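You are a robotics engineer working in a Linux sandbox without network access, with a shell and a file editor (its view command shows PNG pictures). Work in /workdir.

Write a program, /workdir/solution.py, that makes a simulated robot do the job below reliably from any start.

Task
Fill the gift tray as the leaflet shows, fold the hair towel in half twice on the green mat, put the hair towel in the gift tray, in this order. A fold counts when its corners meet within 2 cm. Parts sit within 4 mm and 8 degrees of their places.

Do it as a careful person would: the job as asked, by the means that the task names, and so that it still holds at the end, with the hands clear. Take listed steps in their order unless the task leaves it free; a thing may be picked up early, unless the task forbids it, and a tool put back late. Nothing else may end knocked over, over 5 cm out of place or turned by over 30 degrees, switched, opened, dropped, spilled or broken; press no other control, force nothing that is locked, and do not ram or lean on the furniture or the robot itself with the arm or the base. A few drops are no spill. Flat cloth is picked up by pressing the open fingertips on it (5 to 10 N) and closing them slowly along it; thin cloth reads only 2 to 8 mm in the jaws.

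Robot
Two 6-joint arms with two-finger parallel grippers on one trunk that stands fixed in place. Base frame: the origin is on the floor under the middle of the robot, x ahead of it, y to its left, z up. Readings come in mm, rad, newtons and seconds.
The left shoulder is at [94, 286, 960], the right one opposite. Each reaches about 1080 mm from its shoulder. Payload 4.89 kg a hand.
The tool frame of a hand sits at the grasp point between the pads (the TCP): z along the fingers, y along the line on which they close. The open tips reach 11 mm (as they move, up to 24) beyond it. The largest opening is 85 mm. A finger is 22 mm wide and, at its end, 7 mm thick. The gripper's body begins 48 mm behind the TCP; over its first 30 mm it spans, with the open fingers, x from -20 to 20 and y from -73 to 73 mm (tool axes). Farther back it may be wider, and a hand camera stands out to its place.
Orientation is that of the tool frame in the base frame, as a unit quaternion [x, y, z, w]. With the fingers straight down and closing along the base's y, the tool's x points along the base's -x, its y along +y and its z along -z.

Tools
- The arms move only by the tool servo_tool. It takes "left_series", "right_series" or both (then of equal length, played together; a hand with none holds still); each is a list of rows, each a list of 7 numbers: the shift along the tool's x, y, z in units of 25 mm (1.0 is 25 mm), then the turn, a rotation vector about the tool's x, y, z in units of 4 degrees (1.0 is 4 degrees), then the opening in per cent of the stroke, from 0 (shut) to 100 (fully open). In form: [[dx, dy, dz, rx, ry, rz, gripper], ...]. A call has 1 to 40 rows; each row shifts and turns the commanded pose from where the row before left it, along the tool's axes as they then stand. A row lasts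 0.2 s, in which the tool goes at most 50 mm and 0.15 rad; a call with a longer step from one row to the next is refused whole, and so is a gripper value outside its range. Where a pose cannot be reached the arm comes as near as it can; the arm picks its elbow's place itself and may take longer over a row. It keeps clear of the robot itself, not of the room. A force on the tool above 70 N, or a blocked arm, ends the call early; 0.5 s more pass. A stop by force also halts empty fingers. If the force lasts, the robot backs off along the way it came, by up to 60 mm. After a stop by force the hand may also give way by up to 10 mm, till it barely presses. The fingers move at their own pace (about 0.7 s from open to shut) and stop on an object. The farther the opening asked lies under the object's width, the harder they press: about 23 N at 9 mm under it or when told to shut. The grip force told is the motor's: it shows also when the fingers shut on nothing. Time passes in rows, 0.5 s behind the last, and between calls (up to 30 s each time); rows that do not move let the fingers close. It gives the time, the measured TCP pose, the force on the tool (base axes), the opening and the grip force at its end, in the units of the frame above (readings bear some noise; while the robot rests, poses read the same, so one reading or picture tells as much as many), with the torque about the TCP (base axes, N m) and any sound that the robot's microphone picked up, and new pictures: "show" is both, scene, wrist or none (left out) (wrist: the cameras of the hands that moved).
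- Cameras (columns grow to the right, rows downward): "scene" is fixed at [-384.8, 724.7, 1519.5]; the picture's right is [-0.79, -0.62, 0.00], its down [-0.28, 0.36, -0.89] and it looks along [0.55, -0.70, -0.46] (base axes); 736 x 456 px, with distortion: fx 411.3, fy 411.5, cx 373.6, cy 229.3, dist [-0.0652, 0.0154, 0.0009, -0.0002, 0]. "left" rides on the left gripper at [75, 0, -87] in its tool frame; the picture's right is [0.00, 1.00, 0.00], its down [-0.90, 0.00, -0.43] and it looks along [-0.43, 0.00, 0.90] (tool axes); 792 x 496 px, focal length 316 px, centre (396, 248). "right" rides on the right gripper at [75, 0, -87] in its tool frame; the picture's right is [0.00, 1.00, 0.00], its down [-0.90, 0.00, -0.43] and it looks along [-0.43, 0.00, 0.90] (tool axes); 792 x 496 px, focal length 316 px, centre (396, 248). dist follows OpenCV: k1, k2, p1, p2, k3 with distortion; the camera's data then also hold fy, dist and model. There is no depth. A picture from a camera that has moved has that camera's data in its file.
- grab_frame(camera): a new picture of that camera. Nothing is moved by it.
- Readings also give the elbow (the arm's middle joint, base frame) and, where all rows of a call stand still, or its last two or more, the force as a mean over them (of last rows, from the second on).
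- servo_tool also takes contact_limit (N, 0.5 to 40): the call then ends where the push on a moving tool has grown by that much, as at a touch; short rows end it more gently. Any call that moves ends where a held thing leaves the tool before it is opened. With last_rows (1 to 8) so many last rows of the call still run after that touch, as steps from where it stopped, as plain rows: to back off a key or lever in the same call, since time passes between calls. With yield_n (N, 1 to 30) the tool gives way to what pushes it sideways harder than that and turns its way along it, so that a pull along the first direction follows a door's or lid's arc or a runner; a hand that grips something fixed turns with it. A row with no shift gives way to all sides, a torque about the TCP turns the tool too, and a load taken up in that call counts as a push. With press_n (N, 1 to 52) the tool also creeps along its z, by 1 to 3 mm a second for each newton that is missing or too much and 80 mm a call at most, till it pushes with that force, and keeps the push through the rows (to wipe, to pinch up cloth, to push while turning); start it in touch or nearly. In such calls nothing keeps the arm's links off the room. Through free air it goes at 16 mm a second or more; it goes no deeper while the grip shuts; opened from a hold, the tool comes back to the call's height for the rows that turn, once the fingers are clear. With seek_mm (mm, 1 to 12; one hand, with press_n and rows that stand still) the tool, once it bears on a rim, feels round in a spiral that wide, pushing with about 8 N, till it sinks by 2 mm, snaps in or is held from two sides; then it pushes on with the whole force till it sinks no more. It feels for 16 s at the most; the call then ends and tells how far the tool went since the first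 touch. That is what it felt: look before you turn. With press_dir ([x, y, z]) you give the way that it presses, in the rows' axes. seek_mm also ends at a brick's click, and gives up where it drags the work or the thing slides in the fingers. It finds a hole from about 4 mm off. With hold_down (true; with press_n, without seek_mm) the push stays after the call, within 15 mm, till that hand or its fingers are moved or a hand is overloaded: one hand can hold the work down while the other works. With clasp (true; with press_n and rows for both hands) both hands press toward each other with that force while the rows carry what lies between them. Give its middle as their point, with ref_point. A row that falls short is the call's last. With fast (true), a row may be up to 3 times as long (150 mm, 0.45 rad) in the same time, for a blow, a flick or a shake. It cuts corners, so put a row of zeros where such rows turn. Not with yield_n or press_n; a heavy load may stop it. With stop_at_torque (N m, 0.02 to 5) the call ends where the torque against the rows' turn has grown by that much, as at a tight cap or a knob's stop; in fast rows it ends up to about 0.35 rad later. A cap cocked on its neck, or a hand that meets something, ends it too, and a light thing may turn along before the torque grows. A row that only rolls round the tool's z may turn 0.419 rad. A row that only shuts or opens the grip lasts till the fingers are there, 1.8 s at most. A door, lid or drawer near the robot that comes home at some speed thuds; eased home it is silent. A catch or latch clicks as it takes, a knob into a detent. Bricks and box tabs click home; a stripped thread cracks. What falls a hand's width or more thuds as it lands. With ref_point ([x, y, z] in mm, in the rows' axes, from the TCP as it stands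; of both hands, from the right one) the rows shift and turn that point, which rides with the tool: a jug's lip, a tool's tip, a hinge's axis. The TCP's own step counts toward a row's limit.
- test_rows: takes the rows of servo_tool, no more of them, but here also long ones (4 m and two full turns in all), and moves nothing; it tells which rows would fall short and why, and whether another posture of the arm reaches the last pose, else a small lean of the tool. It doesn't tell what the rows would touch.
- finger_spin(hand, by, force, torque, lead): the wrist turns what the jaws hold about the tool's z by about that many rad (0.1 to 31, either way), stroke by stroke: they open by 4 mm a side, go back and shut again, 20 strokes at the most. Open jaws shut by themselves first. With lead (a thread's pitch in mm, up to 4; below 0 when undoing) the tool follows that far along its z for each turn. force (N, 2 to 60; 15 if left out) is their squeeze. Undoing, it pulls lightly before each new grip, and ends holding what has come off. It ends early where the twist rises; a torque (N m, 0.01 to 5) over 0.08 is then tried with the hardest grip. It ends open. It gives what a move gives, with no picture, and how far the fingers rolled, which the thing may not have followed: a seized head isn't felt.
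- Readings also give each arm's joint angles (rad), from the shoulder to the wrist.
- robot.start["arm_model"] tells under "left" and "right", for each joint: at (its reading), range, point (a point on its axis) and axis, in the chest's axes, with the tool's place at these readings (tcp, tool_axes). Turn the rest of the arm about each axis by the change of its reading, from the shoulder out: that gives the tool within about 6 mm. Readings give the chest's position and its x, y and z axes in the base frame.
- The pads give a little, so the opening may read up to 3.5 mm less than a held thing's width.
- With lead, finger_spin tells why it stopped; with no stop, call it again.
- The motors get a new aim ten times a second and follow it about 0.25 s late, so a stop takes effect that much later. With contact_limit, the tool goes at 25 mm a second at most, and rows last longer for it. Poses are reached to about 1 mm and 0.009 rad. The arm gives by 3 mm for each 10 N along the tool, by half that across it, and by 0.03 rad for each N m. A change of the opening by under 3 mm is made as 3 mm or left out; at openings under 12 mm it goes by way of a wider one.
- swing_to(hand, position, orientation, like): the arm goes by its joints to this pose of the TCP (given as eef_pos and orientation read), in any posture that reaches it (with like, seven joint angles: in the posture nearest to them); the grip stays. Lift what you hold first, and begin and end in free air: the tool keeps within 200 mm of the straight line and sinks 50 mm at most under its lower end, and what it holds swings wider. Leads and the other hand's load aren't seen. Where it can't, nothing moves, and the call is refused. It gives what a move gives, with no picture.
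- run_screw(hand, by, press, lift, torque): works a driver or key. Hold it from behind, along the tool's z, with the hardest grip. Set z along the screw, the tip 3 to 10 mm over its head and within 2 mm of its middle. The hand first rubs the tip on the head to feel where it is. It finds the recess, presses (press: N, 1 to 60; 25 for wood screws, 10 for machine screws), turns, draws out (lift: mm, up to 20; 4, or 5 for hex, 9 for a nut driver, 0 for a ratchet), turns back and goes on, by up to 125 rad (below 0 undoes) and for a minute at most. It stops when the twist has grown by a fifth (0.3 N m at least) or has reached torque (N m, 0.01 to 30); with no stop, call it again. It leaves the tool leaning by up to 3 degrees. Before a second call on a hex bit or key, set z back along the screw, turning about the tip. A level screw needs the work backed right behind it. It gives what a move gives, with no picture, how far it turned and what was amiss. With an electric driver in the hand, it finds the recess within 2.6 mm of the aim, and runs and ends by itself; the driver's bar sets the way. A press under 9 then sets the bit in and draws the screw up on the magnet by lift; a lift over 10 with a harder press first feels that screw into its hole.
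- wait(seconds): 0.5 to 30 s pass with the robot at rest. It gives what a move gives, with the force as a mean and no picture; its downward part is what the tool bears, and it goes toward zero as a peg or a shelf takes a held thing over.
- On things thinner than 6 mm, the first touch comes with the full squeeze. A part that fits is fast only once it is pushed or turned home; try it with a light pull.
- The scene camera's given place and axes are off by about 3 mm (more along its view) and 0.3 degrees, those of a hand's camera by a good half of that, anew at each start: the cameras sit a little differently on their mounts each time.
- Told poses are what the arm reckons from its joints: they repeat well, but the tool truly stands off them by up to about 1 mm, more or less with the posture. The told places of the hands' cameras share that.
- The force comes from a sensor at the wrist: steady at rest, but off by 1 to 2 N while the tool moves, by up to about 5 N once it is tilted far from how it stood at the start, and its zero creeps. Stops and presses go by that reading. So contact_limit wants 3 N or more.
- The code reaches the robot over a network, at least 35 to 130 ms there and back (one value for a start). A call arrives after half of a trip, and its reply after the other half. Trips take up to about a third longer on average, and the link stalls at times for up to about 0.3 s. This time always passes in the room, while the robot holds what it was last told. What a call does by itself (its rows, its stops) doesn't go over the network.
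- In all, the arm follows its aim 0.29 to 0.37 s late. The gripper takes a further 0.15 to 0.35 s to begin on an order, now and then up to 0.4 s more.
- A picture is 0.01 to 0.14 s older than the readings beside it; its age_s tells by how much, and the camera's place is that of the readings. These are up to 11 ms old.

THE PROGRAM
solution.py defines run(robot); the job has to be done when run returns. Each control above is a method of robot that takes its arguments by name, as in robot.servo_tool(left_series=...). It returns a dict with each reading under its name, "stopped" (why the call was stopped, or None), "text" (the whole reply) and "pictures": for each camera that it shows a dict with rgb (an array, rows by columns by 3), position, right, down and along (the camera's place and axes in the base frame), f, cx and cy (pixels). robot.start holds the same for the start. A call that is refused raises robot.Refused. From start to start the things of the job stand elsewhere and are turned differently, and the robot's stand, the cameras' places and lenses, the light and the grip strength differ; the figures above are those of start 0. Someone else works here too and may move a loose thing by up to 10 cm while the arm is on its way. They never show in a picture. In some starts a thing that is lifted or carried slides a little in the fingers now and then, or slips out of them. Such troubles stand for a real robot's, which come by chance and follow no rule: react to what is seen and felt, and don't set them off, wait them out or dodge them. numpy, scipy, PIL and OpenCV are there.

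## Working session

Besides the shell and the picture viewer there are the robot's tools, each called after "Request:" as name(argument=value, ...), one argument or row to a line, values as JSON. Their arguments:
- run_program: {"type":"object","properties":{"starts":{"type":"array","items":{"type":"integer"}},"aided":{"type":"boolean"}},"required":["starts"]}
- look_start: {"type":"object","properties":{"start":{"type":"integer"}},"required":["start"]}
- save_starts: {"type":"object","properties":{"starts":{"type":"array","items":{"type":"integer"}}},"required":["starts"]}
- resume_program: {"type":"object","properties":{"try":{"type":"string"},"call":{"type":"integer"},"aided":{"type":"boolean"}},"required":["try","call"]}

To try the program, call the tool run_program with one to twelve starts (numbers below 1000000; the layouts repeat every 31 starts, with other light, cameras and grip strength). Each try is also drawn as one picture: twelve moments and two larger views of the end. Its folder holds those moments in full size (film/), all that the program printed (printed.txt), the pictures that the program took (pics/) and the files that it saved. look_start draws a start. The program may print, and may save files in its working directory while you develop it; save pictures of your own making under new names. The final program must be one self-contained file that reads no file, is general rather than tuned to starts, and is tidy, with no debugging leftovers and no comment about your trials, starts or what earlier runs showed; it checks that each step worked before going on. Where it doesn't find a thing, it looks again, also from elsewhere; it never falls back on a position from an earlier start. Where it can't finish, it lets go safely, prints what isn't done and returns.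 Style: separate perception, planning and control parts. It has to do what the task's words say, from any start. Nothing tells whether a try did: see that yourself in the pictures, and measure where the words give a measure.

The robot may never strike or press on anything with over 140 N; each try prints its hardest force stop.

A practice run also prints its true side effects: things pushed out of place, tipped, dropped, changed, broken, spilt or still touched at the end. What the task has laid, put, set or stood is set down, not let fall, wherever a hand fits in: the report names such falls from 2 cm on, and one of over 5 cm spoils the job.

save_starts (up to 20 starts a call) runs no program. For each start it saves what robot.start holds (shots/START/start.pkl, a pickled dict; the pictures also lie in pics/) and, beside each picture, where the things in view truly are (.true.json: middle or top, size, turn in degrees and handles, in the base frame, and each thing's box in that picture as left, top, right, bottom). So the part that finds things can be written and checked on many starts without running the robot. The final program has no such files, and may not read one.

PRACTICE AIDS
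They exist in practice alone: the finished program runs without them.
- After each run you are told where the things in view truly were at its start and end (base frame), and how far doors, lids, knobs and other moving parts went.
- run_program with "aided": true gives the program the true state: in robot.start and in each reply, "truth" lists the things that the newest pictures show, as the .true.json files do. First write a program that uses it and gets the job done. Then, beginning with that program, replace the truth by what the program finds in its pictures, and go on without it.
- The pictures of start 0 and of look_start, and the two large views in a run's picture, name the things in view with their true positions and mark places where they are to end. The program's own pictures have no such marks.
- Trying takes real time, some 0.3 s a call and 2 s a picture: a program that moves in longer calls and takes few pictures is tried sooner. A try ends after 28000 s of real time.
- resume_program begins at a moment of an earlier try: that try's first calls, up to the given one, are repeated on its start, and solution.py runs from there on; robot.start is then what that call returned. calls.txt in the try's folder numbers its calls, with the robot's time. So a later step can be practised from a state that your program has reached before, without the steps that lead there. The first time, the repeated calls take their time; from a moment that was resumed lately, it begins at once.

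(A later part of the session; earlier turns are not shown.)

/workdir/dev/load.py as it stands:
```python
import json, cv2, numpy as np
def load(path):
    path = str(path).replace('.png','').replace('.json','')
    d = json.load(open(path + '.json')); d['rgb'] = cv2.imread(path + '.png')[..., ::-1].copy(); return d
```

Request:
run_program(
  starts=[4,9,1,0,5,12],
  aided=true,
)

```text
start 4: the program ran to its end; ended at 379 s after 122 calls; force stops 0; side effects: none; picture: runs/035_start4/film.png
truly, at the start (base frame, mm): mini shampoo middle [682.0, 402.0, 782.0], turned -88.0 degrees; mini conditioner middle [671.0, 353.0, 782.0], turned -94.0 degrees; mini shower gel middle [681.0, 245.0, 782.0], turned 113.0 degrees; wrapped soap middle [677.0, 161.0, 760.0], turned 7.0 degrees; hair towel middle [836.0, -169.0, 763.0], its own corners [[842.0, -165.0, 745.0], [967.0, -215.0, 746.0], [857.0, -20.0, 745.0], [692.0, -77.0, 745.0]], 31% lying open; green mat top [825.0, -105.0, 742.0], turned -90.0 degrees; gift tray top [914.0, 285.0, 745.0], turned 180.0 degrees; gift tray middle [880.0, 285.0, 757.0], turned 180.0 degrees
truly, at the end (base frame, mm): mini shampoo middle [682.0, 402.0, 782.0], turned -88.0 degrees; mini conditioner middle [671.0, 353.0, 782.0], turned -94.0 degrees; mini shower gel middle [681.0, 245.0, 782.0], turned 113.0 degrees; wrapped soap middle [677.0, 161.0, 760.0], turned 7.0 degrees; hair towel middle [779.0, -96.0, 748.0], its own corners [[837.0, -298.0, 745.0], [846.0, -301.0, 749.0], [831.0, 112.0, 753.0], [828.0, 116.0, 745.0]], 51% lying open; green mat top [825.0, -105.0, 742.0], turned -90.0 degrees; gift tray top [914.0, 285.0, 745.0], turned 180.0 degrees
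truly, parts that move: red mailer left inner wall turns from 90 (shut) to 0 (open) degrees: -0 at the start, -0 to -0 on the way, -0 at the end; red mailer left outer wall turns from 90 (shut) to 0 (open) degrees: -0 at the start, -0 to -0 on the way, -0 at the end; red mailer left front ear turns from 90 (shut) to 0 (open) degrees: -0 at the start, -0 to -0 on the way, -0 at the end; red mailer left back ear turns from 90 (shut) to 0 (open) degrees: 0 at the start, 0 to 0 on the way, 0 at the end; red mailer left wall top turns from 90 (shut) to 0 (open) degrees: -0 at the start, -0 to -0 on the way, -0 at the end; red mailer left lid wing turns from 90 (shut) to 0 (open) degrees: 0 at the start, 0 to 0 on the way, 0 at the end; red mailer front wall turns from 90 (shut) to 0 (open) degrees: 0 at the start, 0 to 0 on the way, 0 at the end; red mailer lid turns from 90 (shut) to 0 (open) degrees: -0 at the start, -0 to -0 on the way, -0 at the end
shift 2.0 0.5 0.97
t14 a0.32  
  open-1 [(3,32),(1,29)] [6.1, 7.5];  half 195 [6.1, 5.4];t67 a0.60  
  open+1 [(2,33),(1,33)] [6.5, 4.1];  half 164 [4.1, 4.1];t111 a0.85  
  open-1 [(3,34),(1,36)] [5.1, 8.5];  half 195 [5.1, 8.5];t158 a0.58  
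  open+1 [(2,34),(1,33)] [4.1, 8.8];  half 167 [4.1, 6.1];t199 a0.83  
  open-1 [(3,35),(1,34)] [5.4, 9.2];  half 195 [5.4, 8.8];t245 a0.57  
  open+1 [(2,35),(1,40)] [7.1, 8.8];  half 167 [6.5, 8.2];t292 a0.78  
  open+1 [(2,34),(1,33)] [6.5, 4.8];  half 176 [6.5, 2.7];t340 a0.99 (4,13) [274,272,414,400] [[-1,0],[1,4],[-1,0],[0,1]]
  f1 [5.1, 6.5];t379 a0.51 (3,16) [141,138,413,421] [[-10,7],[-1,4],[-5,0],[-3,-4]]

start 9: the program ran to its end; ended at 337 s after 111 calls; force stops 0; side effects: none; picture: runs/035_start9/film.png
truly, at the start (base frame, mm): mini shampoo middle [624.0, 458.0, 782.0], turned 112.0 degrees; mini conditioner middle [636.0, 375.0, 782.0], turned 97.0 degrees; mini shower gel middle [652.0, 308.0, 782.0], turned -173.0 degrees; wrapped soap middle [624.0, 241.0, 760.0], turned 2.0 degrees; hair towel middle [753.0, -51.0, 764.0], its own corners [[742.0, -62.0, 745.0], [849.0, -164.0, 747.0], [834.0, 73.0, 745.0], [660.0, 89.0, 745.0]], 33% lying open; green mat top [775.0, -55.0, 742.0], turned -90.0 degrees; gift tray top [864.0, 335.0, 745.0], turned 180.0 degrees; gift tray middle [830.0, 335.0, 757.0], turned 180.0 degrees
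truly, at the end (base frame, mm): mini shampoo middle [624.0, 458.0, 782.0], turned 112.0 degrees; mini conditioner middle [636.0, 375.0, 782.0], turned 97.0 degrees; mini shower gel middle [652.0, 308.0, 782.0], turned -173.0 degrees; wrapped soap middle [624.0, 241.0, 760.0], turned 2.0 degrees; hair towel middle [781.0, -140.0, 755.0], its own corners [[834.0, -239.0, 745.0], [841.0, -244.0, 752.0], [836.0, -250.0, 754.0], [827.0, -128.0, 768.0]], 26% lying open; green mat top [775.0, -55.0, 742.0], turned -90.0 degrees; gift tray top [864.0, 335.0, 745.0], turned 180.0 degrees
truly, parts that move: red mailer left inner wall turns from 90 (shut) to 0 (open) degrees: -0 at the start, -0 to -0 on the way, -0 at the end; red mailer left outer wall turns from 90 (shut) to 0 (open) degrees: -0 at the start, -0 to -0 on the way, -0 at the end; red mailer left front ear turns from 90 (shut) to 0 (open) degrees: -0 at the start, -0 to -0 on the way, -0 at the end; red mailer left back ear turns from 90 (shut) to 0 (open) degrees: 0 at the start, 0 to 0 on the way, 0 at the end; red mailer left wall top turns from 90 (shut) to 0 (open) degrees: -0 at the start, -0 to -0 on the way, -0 at the end; red mailer left lid wing turns from 90 (shut) to 0 (open) degrees: 0 at the start, 0 to 0 on the way, 0 at the end; red mailer front wall turns from 90 (shut) to 0 (open) degrees: 0 at the start, 0 to 0 on the way, 0 at the end; red mailer lid turns from 90 (shut) to 0 (open) degrees: -0 at the start, -0 to -0 on the way, -0 at the end
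shift -5.5 3.5 0.97
t15 a0.33  
  open-1 [(3,32),(1,32)] [6.0, 6.8];  half 186 [4.8, 4.0];t67 a0.54  
  open+1 [(2,34),(1,25)] [6.4, 8.4];  half 166 [6.4, 8.0];t112 a0.75  
  open-1 [(3,34),(1,24)] [6.0, 9.6];  half 195 [4.8, 8.8];t158 a0.59  
  open+1 [(2,33),(1,34)] [6.4, 6.8];  half 168 [6.4, 4.4];t207 a0.99 (4,8) [273,275,412,402] [[-1,-2],[-4,-3],[-1,3],[-4,1]]
SETBACK the fingers did not get hold of the towel
t240 a0.95 (2,10) [256,251,406,403] [[-1,-4],[-1,-2],[0,2],[-4,1]]
  open-1 [(3,35),(0,33)] [4.4, 10.0];  half 167 [4.4, 7.6];t278 a0.97 (4,12) [269,269,399,411] [[0,-3],[-2,-1],[-1,3],[-2,0]]
  f1 [6.4, 6.8];t318 a0.51 (5,18) [142,138,408,417] [[-9,6],[-4,1],[-7,4],[-3,-3]]
  f2 r12>12 [6.0];t337 a0.26 (8,5) [142,143,204,220] S122 [[-10,13],[-2,8],[-7,2],[-25,123]]

start 1: the program crashed; ended at 274 s after 89 calls; force stops 0; side effects: none; picture: runs/035_start1/film.png
truly, at the start (base frame, mm): mini shampoo middle [714.0, 299.0, 782.0], turned 91.0 degrees; mini conditioner middle [701.0, 216.0, 782.0], turned -80.0 degrees; mini shower gel middle [664.0, 279.0, 782.0], turned -3.0 degrees; wrapped soap middle [698.0, 83.0, 760.0], turned -158.0 degrees; hair towel middle [853.0, -282.0, 763.0], its own corners [[838.0, -298.0, 745.0], [966.0, -384.0, 747.0], [918.0, -146.0, 745.0], [731.0, -173.0, 745.0]], 34% lying open; green mat top [825.0, -205.0, 742.0], turned -90.0 degrees; gift tray top [914.0, 185.0, 745.0], turned 180.0 degrees; gift tray middle [880.0, 185.0, 757.0], turned 180.0 degrees
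truly, at the end (base frame, mm): mini shampoo middle [714.0, 299.0, 782.0], turned 91.0 degrees; mini conditioner middle [701.0, 216.0, 782.0], turned -80.0 degrees; mini shower gel middle [664.0, 279.0, 782.0], turned -3.0 degrees; wrapped soap middle [698.0, 83.0, 760.0], turned -158.0 degrees; hair towel middle [931.0, 209.0, 757.0], its own corners [[997.0, 114.0, 748.0], [996.0, 107.0, 756.0], [1003.0, 111.0, 760.0], [1002.0, 125.0, 765.0]], 25% lying open; green mat top [825.0, -205.0, 742.0], turned -90.0 degrees; gift tray top [914.0, 185.0, 745.0], turned 180.0 degrees
truly, parts that move: red mailer left inner wall turns from 90 (shut) to 0 (open) degrees: -0 at the start, -0 to -0 on the way, -0 at the end; red mailer left wall top turns from 90 (shut) to 0 (open) degrees: -0 at the start, -0 to -0 on the way, -0 at the end; red mailer left front ear turns from 90 (shut) to 0 (open) degrees: -0 at the start, -0 to -0 on the way, -0 at the end; red mailer left outer wall turns from 90 (shut) to 0 (open) degrees: -0 at the start, -0 to -0 on the way, -0 at the end; red mailer left back ear turns from 90 (shut) to 0 (open) degrees: 0 at the start, 0 to 0 on the way, 0 at the end; red mailer left lid wing turns from 90 (shut) to 0 (open) degrees: 0 at the start, 0 to 0 on the way, 0 at the end; red mailer lid turns from 90 (shut) to 0 (open) degrees: -0 at the start, -0 to -0 on the way, -0 at the end; red mailer front wall turns from 90 (shut) to 0 (open) degrees: 0 at the start, 0 to 0 on the way, 0 at the end
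shift 0.0 -3.0 0.94
t15 a0.35  
  open-1 [(3,31),(1,30)] [4.8, 5.1];  half 188 [4.8, 4.5];t70 a0.58  
  open+1 [(2,30),(1,28)] [6.0, 6.9];  half 167 [5.7, 4.5];t121 a0.93 (11,25) 
  open-1 [(3,31),(0,30)] [5.7, 6.9];  half 175 [5.7, 6.0];t169 a1.02 (5,7) [273,280,407,420] [[-3,3],[-4,1],[-3,-1],[3,-4]]
  f1 [5.1, 5.7];t208 a0.53 (6,15) [144,141,415,429] [[-9,12],[-5,4],[-3,-8],[-9,-3]]
  f2 r0>0 [7.5];t227 a0.28 (6,5) [144,147,210,222] S13 [[-10,15],[-5,7],[-4,7],[-7,20]]
  spine l [8.7];Traceback (most recent call last):
  File "<frozen runpy>", line 203, in _run_module_as_main
  File "<frozen runpy>", line 88, in _run_code
  File "solution.py", line 1405, in run
    cloth = f.inspect(); note_cloth(f, cloth, cloth.sheet(hands.room.tray.u))
  File "solution.py", line 1202, in inspect
    raise Setback("the towel is not to be seen")
<run_path>.Setback: the towel is not to be seen

start 0: the program ran to its end; ended at 383 s after 120 calls; force stops 0; side effects: none; picture: runs/035_start0/film.png
truly, at the start (base frame, mm): mini shampoo middle [654.0, 365.0, 782.0], turned 115.0 degrees; mini conditioner middle [629.0, 277.0, 782.0], turned 74.0 degrees; mini shower gel middle [655.0, 218.0, 782.0], turned -85.0 degrees; wrapped soap middle [635.0, 143.0, 760.0], turned 158.0 degrees; hair towel middle [795.0, -185.0, 762.0], its own corners [[793.0, -189.0, 746.0], [919.0, -281.0, 749.0], [865.0, -75.0, 745.0], [678.0, -76.0, 745.0]], 38% lying open; green mat top [775.0, -155.0, 742.0], turned -90.0 degrees; gift tray top [864.0, 235.0, 745.0], turned 180.0 degrees; gift tray middle [830.0, 235.0, 757.0], turned 180.0 degrees
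truly, at the end (base frame, mm): mini shampoo middle [654.0, 365.0, 782.0], turned 115.0 degrees; mini conditioner middle [629.0, 277.0, 782.0], turned 74.0 degrees; mini shower gel middle [655.0, 218.0, 782.0], turned -85.0 degrees; wrapped soap middle [635.0, 143.0, 760.0], turned 158.0 degrees; hair towel middle [804.0, -161.0, 745.0], its own corners [[651.0, -349.0, 745.0], [920.0, -378.0, 745.0], [949.0, 39.0, 744.0], [677.0, 47.0, 745.0]], 98% lying open; green mat top [775.0, -155.0, 742.0], turned -90.0 degrees; gift tray top [864.0, 235.0, 745.0], turned 180.0 degrees; gift leaflet middle [1113.0, -10.0, 873.0], turned -89.0 degrees
truly, parts that move: red mailer left inner wall turns from 90 (shut) to 0 (open) degrees: -0 at the start, -0 to -0 on the way, -0 at the end; red mailer left outer wall turns from 90 (shut) to 0 (open) degrees: -0 at the start, -0 to -0 on the way, -0 at the end; red mailer left front ear turns from 90 (shut) to 0 (open) degrees: -0 at the start, -0 to -0 on the way, -0 at the end; red mailer left back ear turns from 90 (shut) to 0 (open) degrees: 0 at the start, 0 to 0 on the way, 0 at the end; red mailer left wall top turns from 90 (shut) to 0 (open) degrees: -0 at the start, -0 to -0 on the way, -0 at the end; red mailer left lid wing turns from 90 (shut) to 0 (open) degrees: 0 at the start, 0 to 0 on the way, 0 at the end; red mailer front wall turns from 90 (shut) to 0 (open) degrees: 0 at the start, 0 to 0 on the way, 0 at the end; red mailer lid turns from 90 (shut) to 0 (open) degrees: -0 at the start, -0 to -0 on the way, -0 at the end
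shift -9.5 -1.5 0.96
t15 a0.39  
  open-1 [(3,31),(1,28)] [8.8, 8.4];  half 194 [8.0, 4.0];t63 a0.58  
  open+1 [(2,29),(1,35)] [4.4, 11.6];  half 183 [4.0, 6.8];t116 a0.88  
  open-1 [(3,30),(1,17)] [5.2, 4.8];  half 194 [4.8, 4.4];t159 a0.58  
  open+1 [(2,29),(1,27)] [6.8, 6.0];  half 182 [6.8, 5.2];t204 a0.92 (4,17) [207,276,406,406] [[4,-10],[1,-6],[0,-7],[1,-2]]
  open-1 [(3,31),(0,30)] [7.2, 8.8];  half 178 [6.8, 8.0];t253 a1.00 (8,12) [272,263,393,419] [[0,2],[0,0],[-2,-2],[11,-33]]
  open+1 [(2,30),(1,32)] [4.0, 8.0];  half 181 [4.0, 4.8];t304 a1.02 (2,10) [277,276,420,409] [[-1,0],[-4,-2],[-1,-5],[0,-1]]
SETBACK the fingers did not get hold of the towel
t340 a0.98 (3,10) [258,263,409,412] [[-1,0],[0,-1],[-3,-3],[0,-2]]
  open-1 [(3,30),(0,31)] [8.0, 8.8];  half 171 [4.4, 6.0];t382 a1.00 (4,12) [271,276,400,420] [[-2,-1],[-2,-1],[-2,-3],[2,-4]]

start 5: the program crashed; ended at 256 s after 95 calls; force stops 0; side effects: none; picture: runs/035_start5/film.png
truly, at the start (base frame, mm): mini shampoo middle [683.0, 524.0, 782.0], turned 173.0 degrees; mini conditioner middle [700.0, 468.0, 782.0], turned -31.0 degrees; mini shower gel middle [664.0, 380.0, 782.0], turned 32.0 degrees; wrapped soap middle [685.0, 305.0, 760.0], turned 170.0 degrees; hair towel middle [816.0, -5.0, 765.0], its own corners [[794.0, -12.0, 745.0], [906.0, -113.0, 746.0], [900.0, 16.0, 763.0], [745.0, 146.0, 745.0]], 30% lying open; green mat top [825.0, -5.0, 742.0], turned -90.0 degrees; gift tray top [914.0, 385.0, 745.0], turned 180.0 degrees; gift tray middle [880.0, 385.0, 757.0], turned 180.0 degrees
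truly, at the end (base frame, mm): mini shampoo middle [683.0, 524.0, 782.0], turned 173.0 degrees; mini conditioner middle [700.0, 468.0, 782.0], turned -31.0 degrees; mini shower gel middle [664.0, 380.0, 782.0], turned 32.0 degrees; wrapped soap middle [685.0, 305.0, 760.0], turned 170.0 degrees; hair towel middle [922.0, 414.0, 758.0], its own corners [[1007.0, 339.0, 748.0], [976.0, 317.0, 749.0], [996.0, 320.0, 753.0], [998.0, 321.0, 769.0]], 26% lying open; green mat top [825.0, -5.0, 742.0], turned -90.0 degrees; gift tray top [914.0, 385.0, 745.0], turned 180.0 degrees; gift tray middle [880.0, 385.0, 757.0], turned 180.0 degrees; red mailer left front ear middle [706.0, -478.0, 741.0], turned to -0.0 degrees (shut 90.0, open 0.0); gift leaflet middle [1156.0, 161.0, 873.0], turned -89.0 degrees; red mailer front wall middle [705.0, -585.0, 741.0], turned to 0.0 degrees (shut 90.0, open 0.0)
truly, parts that move: red mailer left inner wall turns from 90 (shut) to 0 (open) degrees: -0 at the start, -0 to -0 on the way, -0 at the end; red mailer left outer wall turns from 90 (shut) to 0 (open) degrees: -0 at the start, -0 to -0 on the way, -0 at the end; red mailer left back ear turns from 90 (shut) to 0 (open) degrees: 0 at the start, 0 to 0 on the way, 0 at the end; red mailer left wall top turns from 90 (shut) to 0 (open) degrees: -0 at the start, -0 to -0 on the way, -0 at the end; red mailer left front ear turns from 90 (shut) to 0 (open) degrees: -0 at the start, -0 to -0 on the way, -0 at the end; red mailer left lid wing turns from 90 (shut) to 0 (open) degrees: 0 at the start, 0 to 0 on the way, 0 at the end; red mailer lid turns from 90 (shut) to 0 (open) degrees: -0 at the start, -0 to -0 on the way, -0 at the end; red mailer back wall turns from 90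 (shut) to 0 (open) degrees: -0 at the start, -0 to -0 on the way, -0 at the end
shift -1.0 -5.5 0.96
t14 a0.30 (19,39) 
  open+1 [(3,31),(1,33)] [4.4, 3.7];  half 188 [4.4, 3.1];t56 a0.55  
  open-1 [(3,23),(0,33)] [7.1, 7.5];  half 169 [6.8, 5.1];t99 a0.93 (2,19) [271,240,396,406] [[-2,1],[1,0],[-2,8],[1,-3]]
  open+1 [(2,31),(1,33)] [4.4, 4.4];  half 173 [4.4, 4.4];t138 a1.01 (5,14) [275,277,418,407] [[0,-1],[-2,-3],[-5,-2],[-1,-1]]
  f1 [4.1, 4.8];t172 a0.50 (5,21) [127,140,410,430] [[-36,26],[-8,1],[-5,0],[-2,-15]]
  open-1 [(2,121),(0,72)] [10.9, 8.5];  half 171 [10.5, 7.5];t208 a0.51 (6,19) [150,135,399,409] [[1,3],[-33,-11],[-17,-10],[-3,-8]]
  f2 r12>12 [9.2];t227 a0.28 (8,6) [150,149,209,214] S96 [[5,21],[-27,3],[-7,3],[-31,96]]
  spine l [8.8];Traceback (most recent call last):
  File "<frozen runpy>", line 203, in _run_module_as_main
  File "<frozen runpy>", line 88, in _run_code
  File "solution.py", line 1405, in run
    cloth = f.inspect(); note_cloth(f, cloth, cloth.sheet(hands.room.tray.u))
  File "solution.py", line 1194, in inspect
    views.append(self.hands.look(target, self.LOOK_HEIGHT + 20 * attempt, [self.place.yaw], [self.watcher],
                 ~~~~~~~~~~~~~~~^^^^^^^^^^^^^^^^^^^^^^^^^^^^^^^^^^^^^^^^^^^^^^^^^^^^^^^^^^^^^^^^^^^^^^^^^^^
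                                 slants=(10, 17, 24, 32, 40), lead=10.0, jaws=dict.fromkeys(HANDS, 0.0)))
                                 ^^^^^^^^^^^^^^^^^^^^^^^^^^^^^^^^^^^^^^^^^^^^^^^^^^^^^^^^^^^^^^^^^^^^^^^
  File "solution.py", line 991, in look
    hand, = self.travel(choices, jaws)
            ~~~~~~~~~~~^^^^^^^^^^^^^^^
  File "solution.py", line 985, in travel
    raise Setback("no way to get there")
<run_path>.Setback: no way to get there

start 12: the program crashed; ended at 254 s after 81 calls; force stops 0; side effects: none; picture: runs/035_start12/film.png
truly, at the start (base frame, mm): mini shampoo middle [705.0, 499.0, 782.0], turned -69.0 degrees; mini conditioner middle [710.0, 390.0, 782.0], turned -80.0 degrees; mini shower gel middle [679.0, 323.0, 782.0], turned -113.0 degrees; wrapped soap middle [671.0, 247.0, 760.0], turned -171.0 degrees; hair towel middle [844.0, -89.0, 763.0], its own corners [[835.0, -90.0, 745.0], [939.0, -189.0, 748.0], [944.0, -9.0, 745.0], [753.0, 67.0, 745.0]], 32% lying open; green mat top [825.0, -55.0, 742.0], turned -90.0 degrees; gift tray top [914.0, 335.0, 745.0], turned 180.0 degrees
truly, at the end (base frame, mm): mini shampoo middle [705.0, 499.0, 782.0], turned -69.0 degrees; mini conditioner middle [710.0, 390.0, 782.0], turned -80.0 degrees; mini shower gel middle [679.0, 323.0, 782.0], turned -113.0 degrees; wrapped soap middle [671.0, 247.0, 760.0], turned -171.0 degrees; hair towel middle [919.0, 365.0, 758.0], its own corners [[982.0, 267.0, 748.0], [983.0, 263.0, 754.0], [985.0, 265.0, 760.0], [985.0, 278.0, 765.0]], 25% lying open; green mat top [825.0, -55.0, 742.0], turned -90.0 degrees; gift tray top [914.0, 335.0, 745.0], turned 180.0 degrees; gift tray middle [880.0, 335.0, 757.0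], turned 180.0 degrees; gift leaflet middle [1181.0, 159.0, 873.0], turned -83.0 degrees; red mailer left front ear middle [706.0, -528.0, 741.0], turned to -0.0 degrees (shut 90.0, open 0.0); red mailer front wall middle [705.0, -635.0, 741.0], turned to 0.0 degrees (shut 90.0, open 0.0)
truly, parts that move: red mailer left inner wall turns from 90 (shut) to 0 (open) degrees: -0 at the start, -0 to -0 on the way, -0 at the end; red mailer left outer wall turns from 90 (shut) to 0 (open) degrees: -0 at the start, -0 to -0 on the way, -0 at the end; red mailer left front ear turns from 90 (shut) to 0 (open) degrees: -0 at the start, -0 to -0 on the way, -0 at the end; red mailer left wall top turns from 90 (shut) to 0 (open) degrees: -0 at the start, -0 to -0 on the way, -0 at the end; red mailer left back ear turns from 90 (shut) to 0 (open) degrees: 0 at the start, 0 to 0 on the way, 0 at the end; red mailer left lid wing turns from 90 (shut) to 0 (open) degrees: 0 at the start, 0 to 0 on the way, 0 at the end; red mailer lid turns from 90 (shut) to 0 (open) degrees: -0 at the start, -0 to -0 on the way, -0 at the end; red mailer back wall turns from 90 (shut) to 0 (open) degrees: -0 at the start, -0 to -0 on the way, -0 at the end
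shift 0.0 -4.0 0.94
t14 a0.33  
  open+1 [(3,31),(1,39)] [6.5, 3.9];  half 195 [6.0, 3.6];t64 a0.60  
  open-1 [(3,16),(0,33)] [4.4, 6.5];  half 176 [3.9, 4.4];t108 a0.93 (6,23) [280,244,406,416] [[3,5],[-3,1],[-1,2],[35,-2]]
  open+1 [(2,32),(1,31)] [6.0, 6.5];  half 173 [6.0, 4.4];t155 a1.03 (4,6) [283,280,418,412] [[5,1],[-2,1],[-5,1],[1,2]]
  f1 [5.2, 5.7];t195 a0.53 (4,16) [144,142,415,427] [[-9,10],[-4,3],[-6,-1],[-4,-8]]
  f2 r12>12 [8.8];t220 a0.28 (6,5) [145,146,208,223] S14 [[-10,16],[-4,9],[-5,6],[-7,20]]
  spine l [8.8];Traceback (most recent call last):
  File "<frozen runpy>", line 203, in _run_module_as_main
  File "<frozen runpy>", line 88, in _run_code
  File "solution.py", line 1405, in run
    cloth = f.inspect(); note_cloth(f, cloth, cloth.sheet(hands.room.tray.u))
  File "solution.py", line 1194, in inspect
    views.append(self.hands.look(target, self.LOOK_HEIGHT + 20 * attempt, [self.place.yaw], [self.watcher],
                 ~~~~~~~~~~~~~~~^^^^^^^^^^^^^^^^^^^^^^^^^^^^^^^^^^^^^^^^^^^^^^^^^^^^^^^^^^^^^^^^^^^^^^^^^^^
                                 slants=(10, 17, 24, 32, 40), lead=10.0, jaws=dict.fromkeys(HANDS, 0.0)))
                                 ^^^^^^^^^^^^^^^^^^^^^^^^^^^^^^^^^^^^^^^^^^^^^^^^^^^^^^^^^^^^^^^^^^^^^^^
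  File "solution.py", line 991, in look
    hand, = self.travel(choices, jaws)
            ~~~~~~~~~~~^^^^^^^^^^^^^^^
  File "solution.py", line 985, in travel
    raise Setback("no way to get there")
<run_path>.Setback: no way to get there
```

```bash
cd /workdir; rm -f view/a.png; python3 dev/t_run.py -s 0.8 -c 5 035_start4:1:8 035_start9:2:9 035_start0:2:8 035_start5:2:7
```

```text
(no output)
```

View /workdir/view/a.png

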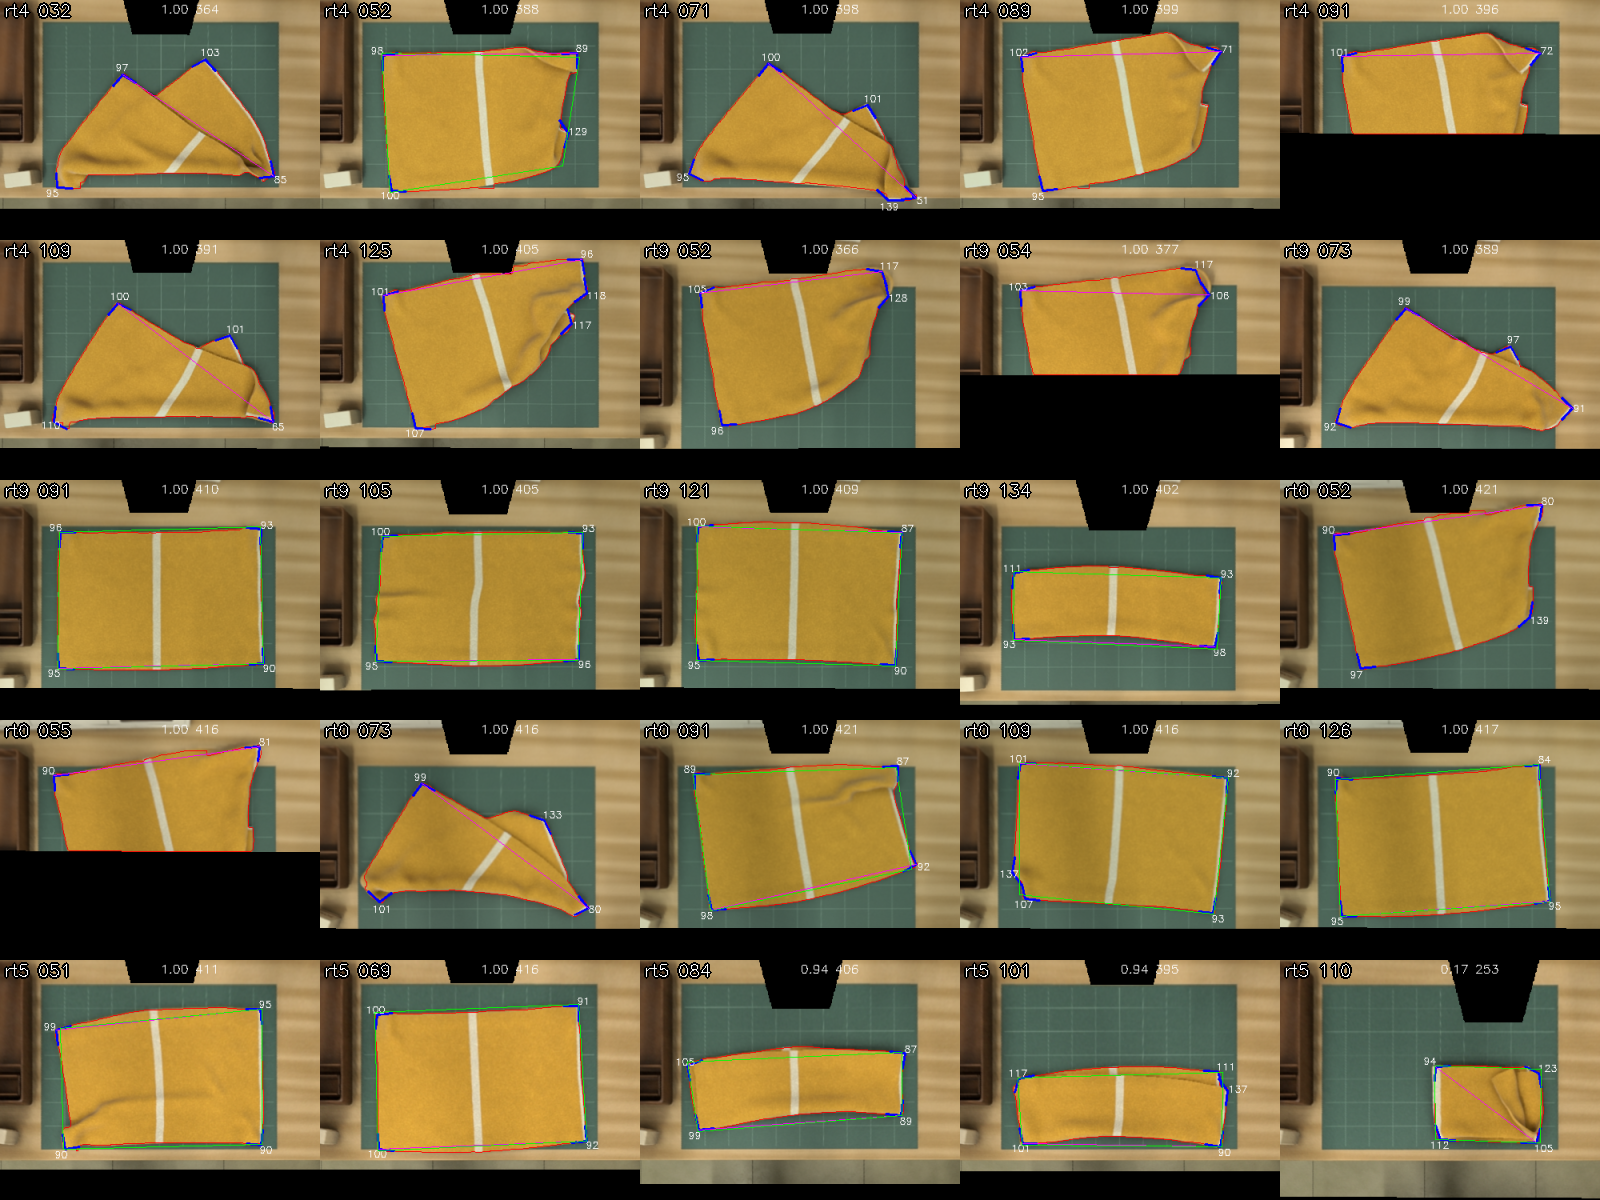

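```bash
cd /workdir; wc -l src/*.py dev/*.py; cat src/a_base.py
```

```text
   160 src/a_base.py
   214 src/b_see.py
   132 src/c_cloth.py
   185 src/d_plan.py
   199 src/d_plan2.py
   128 src/e_control.py
   149 src/f_tray.py
   177 src/g_towel.py
    24 src/h_run.py
     1 dev/cfg.py
     3 dev/crop.py
    71 dev/dry.py
    19 dev/e1.py
    88 dev/e10.py
    53 dev/e11.py
    31 dev/e12.py
    96 dev/e13.py
    83 dev/e14.py
    20 dev/e15.py
    12 dev/e16.py
    20 dev/e2.py
    18 dev/e3.py
    18 dev/e4.py
    29 dev/e5.py
    19 dev/e6.py
    21 dev/e7.py
    20 dev/e8.py
    61 dev/e9.py
    28 dev/fake.py
    31 dev/fitcoll.py
    31 dev/fitcoll2.py
    11 dev/fitcoll3.py
    17 dev/geo.py
    14 dev/heaps.py
    62 dev/lib0.py
     4 dev/load.py
    17 dev/mont.py
    24 dev/note.py
   120 dev/p1_base.py
    77 dev/p2_control.py
     3 dev/sub.py
    15 dev/summ.py
    12 dev/t2.py
    14 dev/t_col.py
    13 dev/t_end.py
    11 dev/t_f1.py
    26 dev/t_heap.py
    14 dev/t_kin.py
    10 dev/t_layout.py
    21 dev/t_pre.py
    35 dev/t_rim.py
    33 dev/t_run.py
    12 dev/t_stow.py
    29 dev/t_strip.py
    15 dev/t_wall.py
     8 dev/truth.py
     8 dev/x1.py
    12 dev/x2.py
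   140 dev/x_cloth.py
    86 dev/x_common.py
  3004 total
"""Fill the gift tray, fold the hair towel twice on the mat and lay it in the tray."""

import itertools
from dataclasses import dataclass

import cv2
import numpy as np
from scipy import ndimage, optimize
from scipy.spatial.transform import Rotation

HANDS = ("left", "right")
SIDE = {"left": 1, "right": -1}
UP = np.array([0.0, 0.0, 1.0])
DEG = np.pi / 180

# Sizes of the things and of the gripper, in mm. On the table, u points to the back and v to the left.
TABLE = 740.0
MAT_TOP = TABLE + 2
MAT_SIZE = (336.0, 480.0)
MAT_COLOUR = np.array([76.0, 100.0, 86.5])
TRAY_SIZE = (268.0, 268.0)
TRAY_FLOOR = TABLE + 5
TRAY_RIM = TABLE + 35
WELL_RIM = TABLE + 26
POCKET_RIM = TABLE + 21.5
WELL_RADIUS = 19.9
WELL_ROW = -99.0
POCKET_SIZE = (36.0, 58.0)
DIVIDER = -65.8
BAY = 34.0
BAY_SIZE = (190.0, 258.0)
BOTTLE_RADIUS, BOTTLE_HEIGHT, SHOULDER_HEIGHT, CAP_RADIUS = 16.0, 84.0, 64.0, 11.5
SOAP_SIZE = (28.0, 50.0, 40.0)
TOWEL_WIDTH, TOWEL_LENGTH, LAYER = 272.0, 415.0, 6.0
STROKE = 85.0
FINGER_TIP = 21.0
CAMERA = np.array([75.0, 0.0, -87.0])


@dataclass(frozen=True)
class Part:
    name: str
    hue: float | None
    seat: float


# The leaflet's order, with each bottle's hue and each part's place along the tray's front row.
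PARTS = (Part("shampoo", 120.0, 98.0), Part("conditioner", 285.0, 40.0),
         Part("shower gel", 208.0, -18.0), Part("soap", None, -89.7))


class Setback(Exception):
    """A step did not work out and has to be tried again or given up."""


# ================================================================ geometry

def unit(v):
    v = np.asarray(v, float)
    return v / max(np.linalg.norm(v), 1e-9)


def length(v):
    return float(np.linalg.norm(v))


def heading(angle):
    return np.array([np.cos(angle), np.sin(angle)])


def bearing(v):
    return float(np.arctan2(v[1], v[0]))


def leftward(v):
    return np.array([-v[1], v[0]])


def wrap(angle, period=2 * np.pi):
    return (angle + period / 2) % period - period / 2


def at(xy, z):
    """Points on the table, lifted to a height."""
    xy = np.asarray(xy, float)[..., :2]
    return np.concatenate([xy, np.broadcast_to(z, xy.shape[:-1])[..., None]], axis=-1)


def turn(axis, angle):
    return Rotation.from_rotvec(unit(axis) * angle).as_matrix()


def swing(direction, angle):
    """The turn that swings a downward finger's tip toward a level direction."""
    return turn(np.cross(at(direction, 0.0), UP), angle)


def tool_axes(yaw, tilt=0.0):
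    """Fingers down, the camera facing `yaw`; `tilt` swings the fingertips that way too."""
    return swing(heading(yaw), tilt) @ turn(UP, yaw) @ np.diag([-1.0, 1.0, -1.0])


def other_hand(hand):
    return HANDS[1 - HANDS.index(hand)]


@dataclass
class Frame:
    """A place and a direction on the table."""
    o: np.ndarray
    yaw: float

    @property
    def u(self):
        return heading(self.yaw)

    @property
    def v(self):
        return leftward(self.u)

    def point(self, u, v):
        return self.o + np.multiply.outer(u, self.u) + np.multiply.outer(v, self.v)

    def local(self, xy):
        return (np.asarray(xy)[..., :2] - self.o) @ np.array([self.u, self.v]).T

    def moved(self, u, v, angle=0.0):
        return Frame(self.point(u, v), self.yaw + angle)

    def facing(self, direction, period=np.pi):
        """The same rectangle, with the one of its like directions that is nearest to a given one."""
        return Frame(self.o, bearing(direction) + wrap(self.yaw - bearing(direction), period))

    def holds(self, xy, size):
        return (np.abs(self.local(xy)) < np.array(size) / 2).all(-1)

    def corners(self, size):
        return self.point(np.array([-1, 1, 1, -1]) * size[0] / 2, np.array([-1, -1, 1, 1]) * size[1] / 2)


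@dataclass
class Pose:
    p: np.ndarray
    R: np.ndarray

    def shifted(self, by):
        return Pose(self.p + by, self.R)

    def raised(self, z):
        return Pose(at(self.p, z), self.R)

    def toward(self, other, share):
        spin = Rotation.from_matrix(self.R.T @ other.R).as_rotvec()
        return Pose(self.p + share * (other.p - self.p),
                    self.R @ Rotation.from_rotvec(share * spin).as_matrix())

    def angle_to(self, other):
        return float(np.arccos(np.clip((np.trace(self.R.T @ other.R) - 1) / 2, -1, 1)))
```

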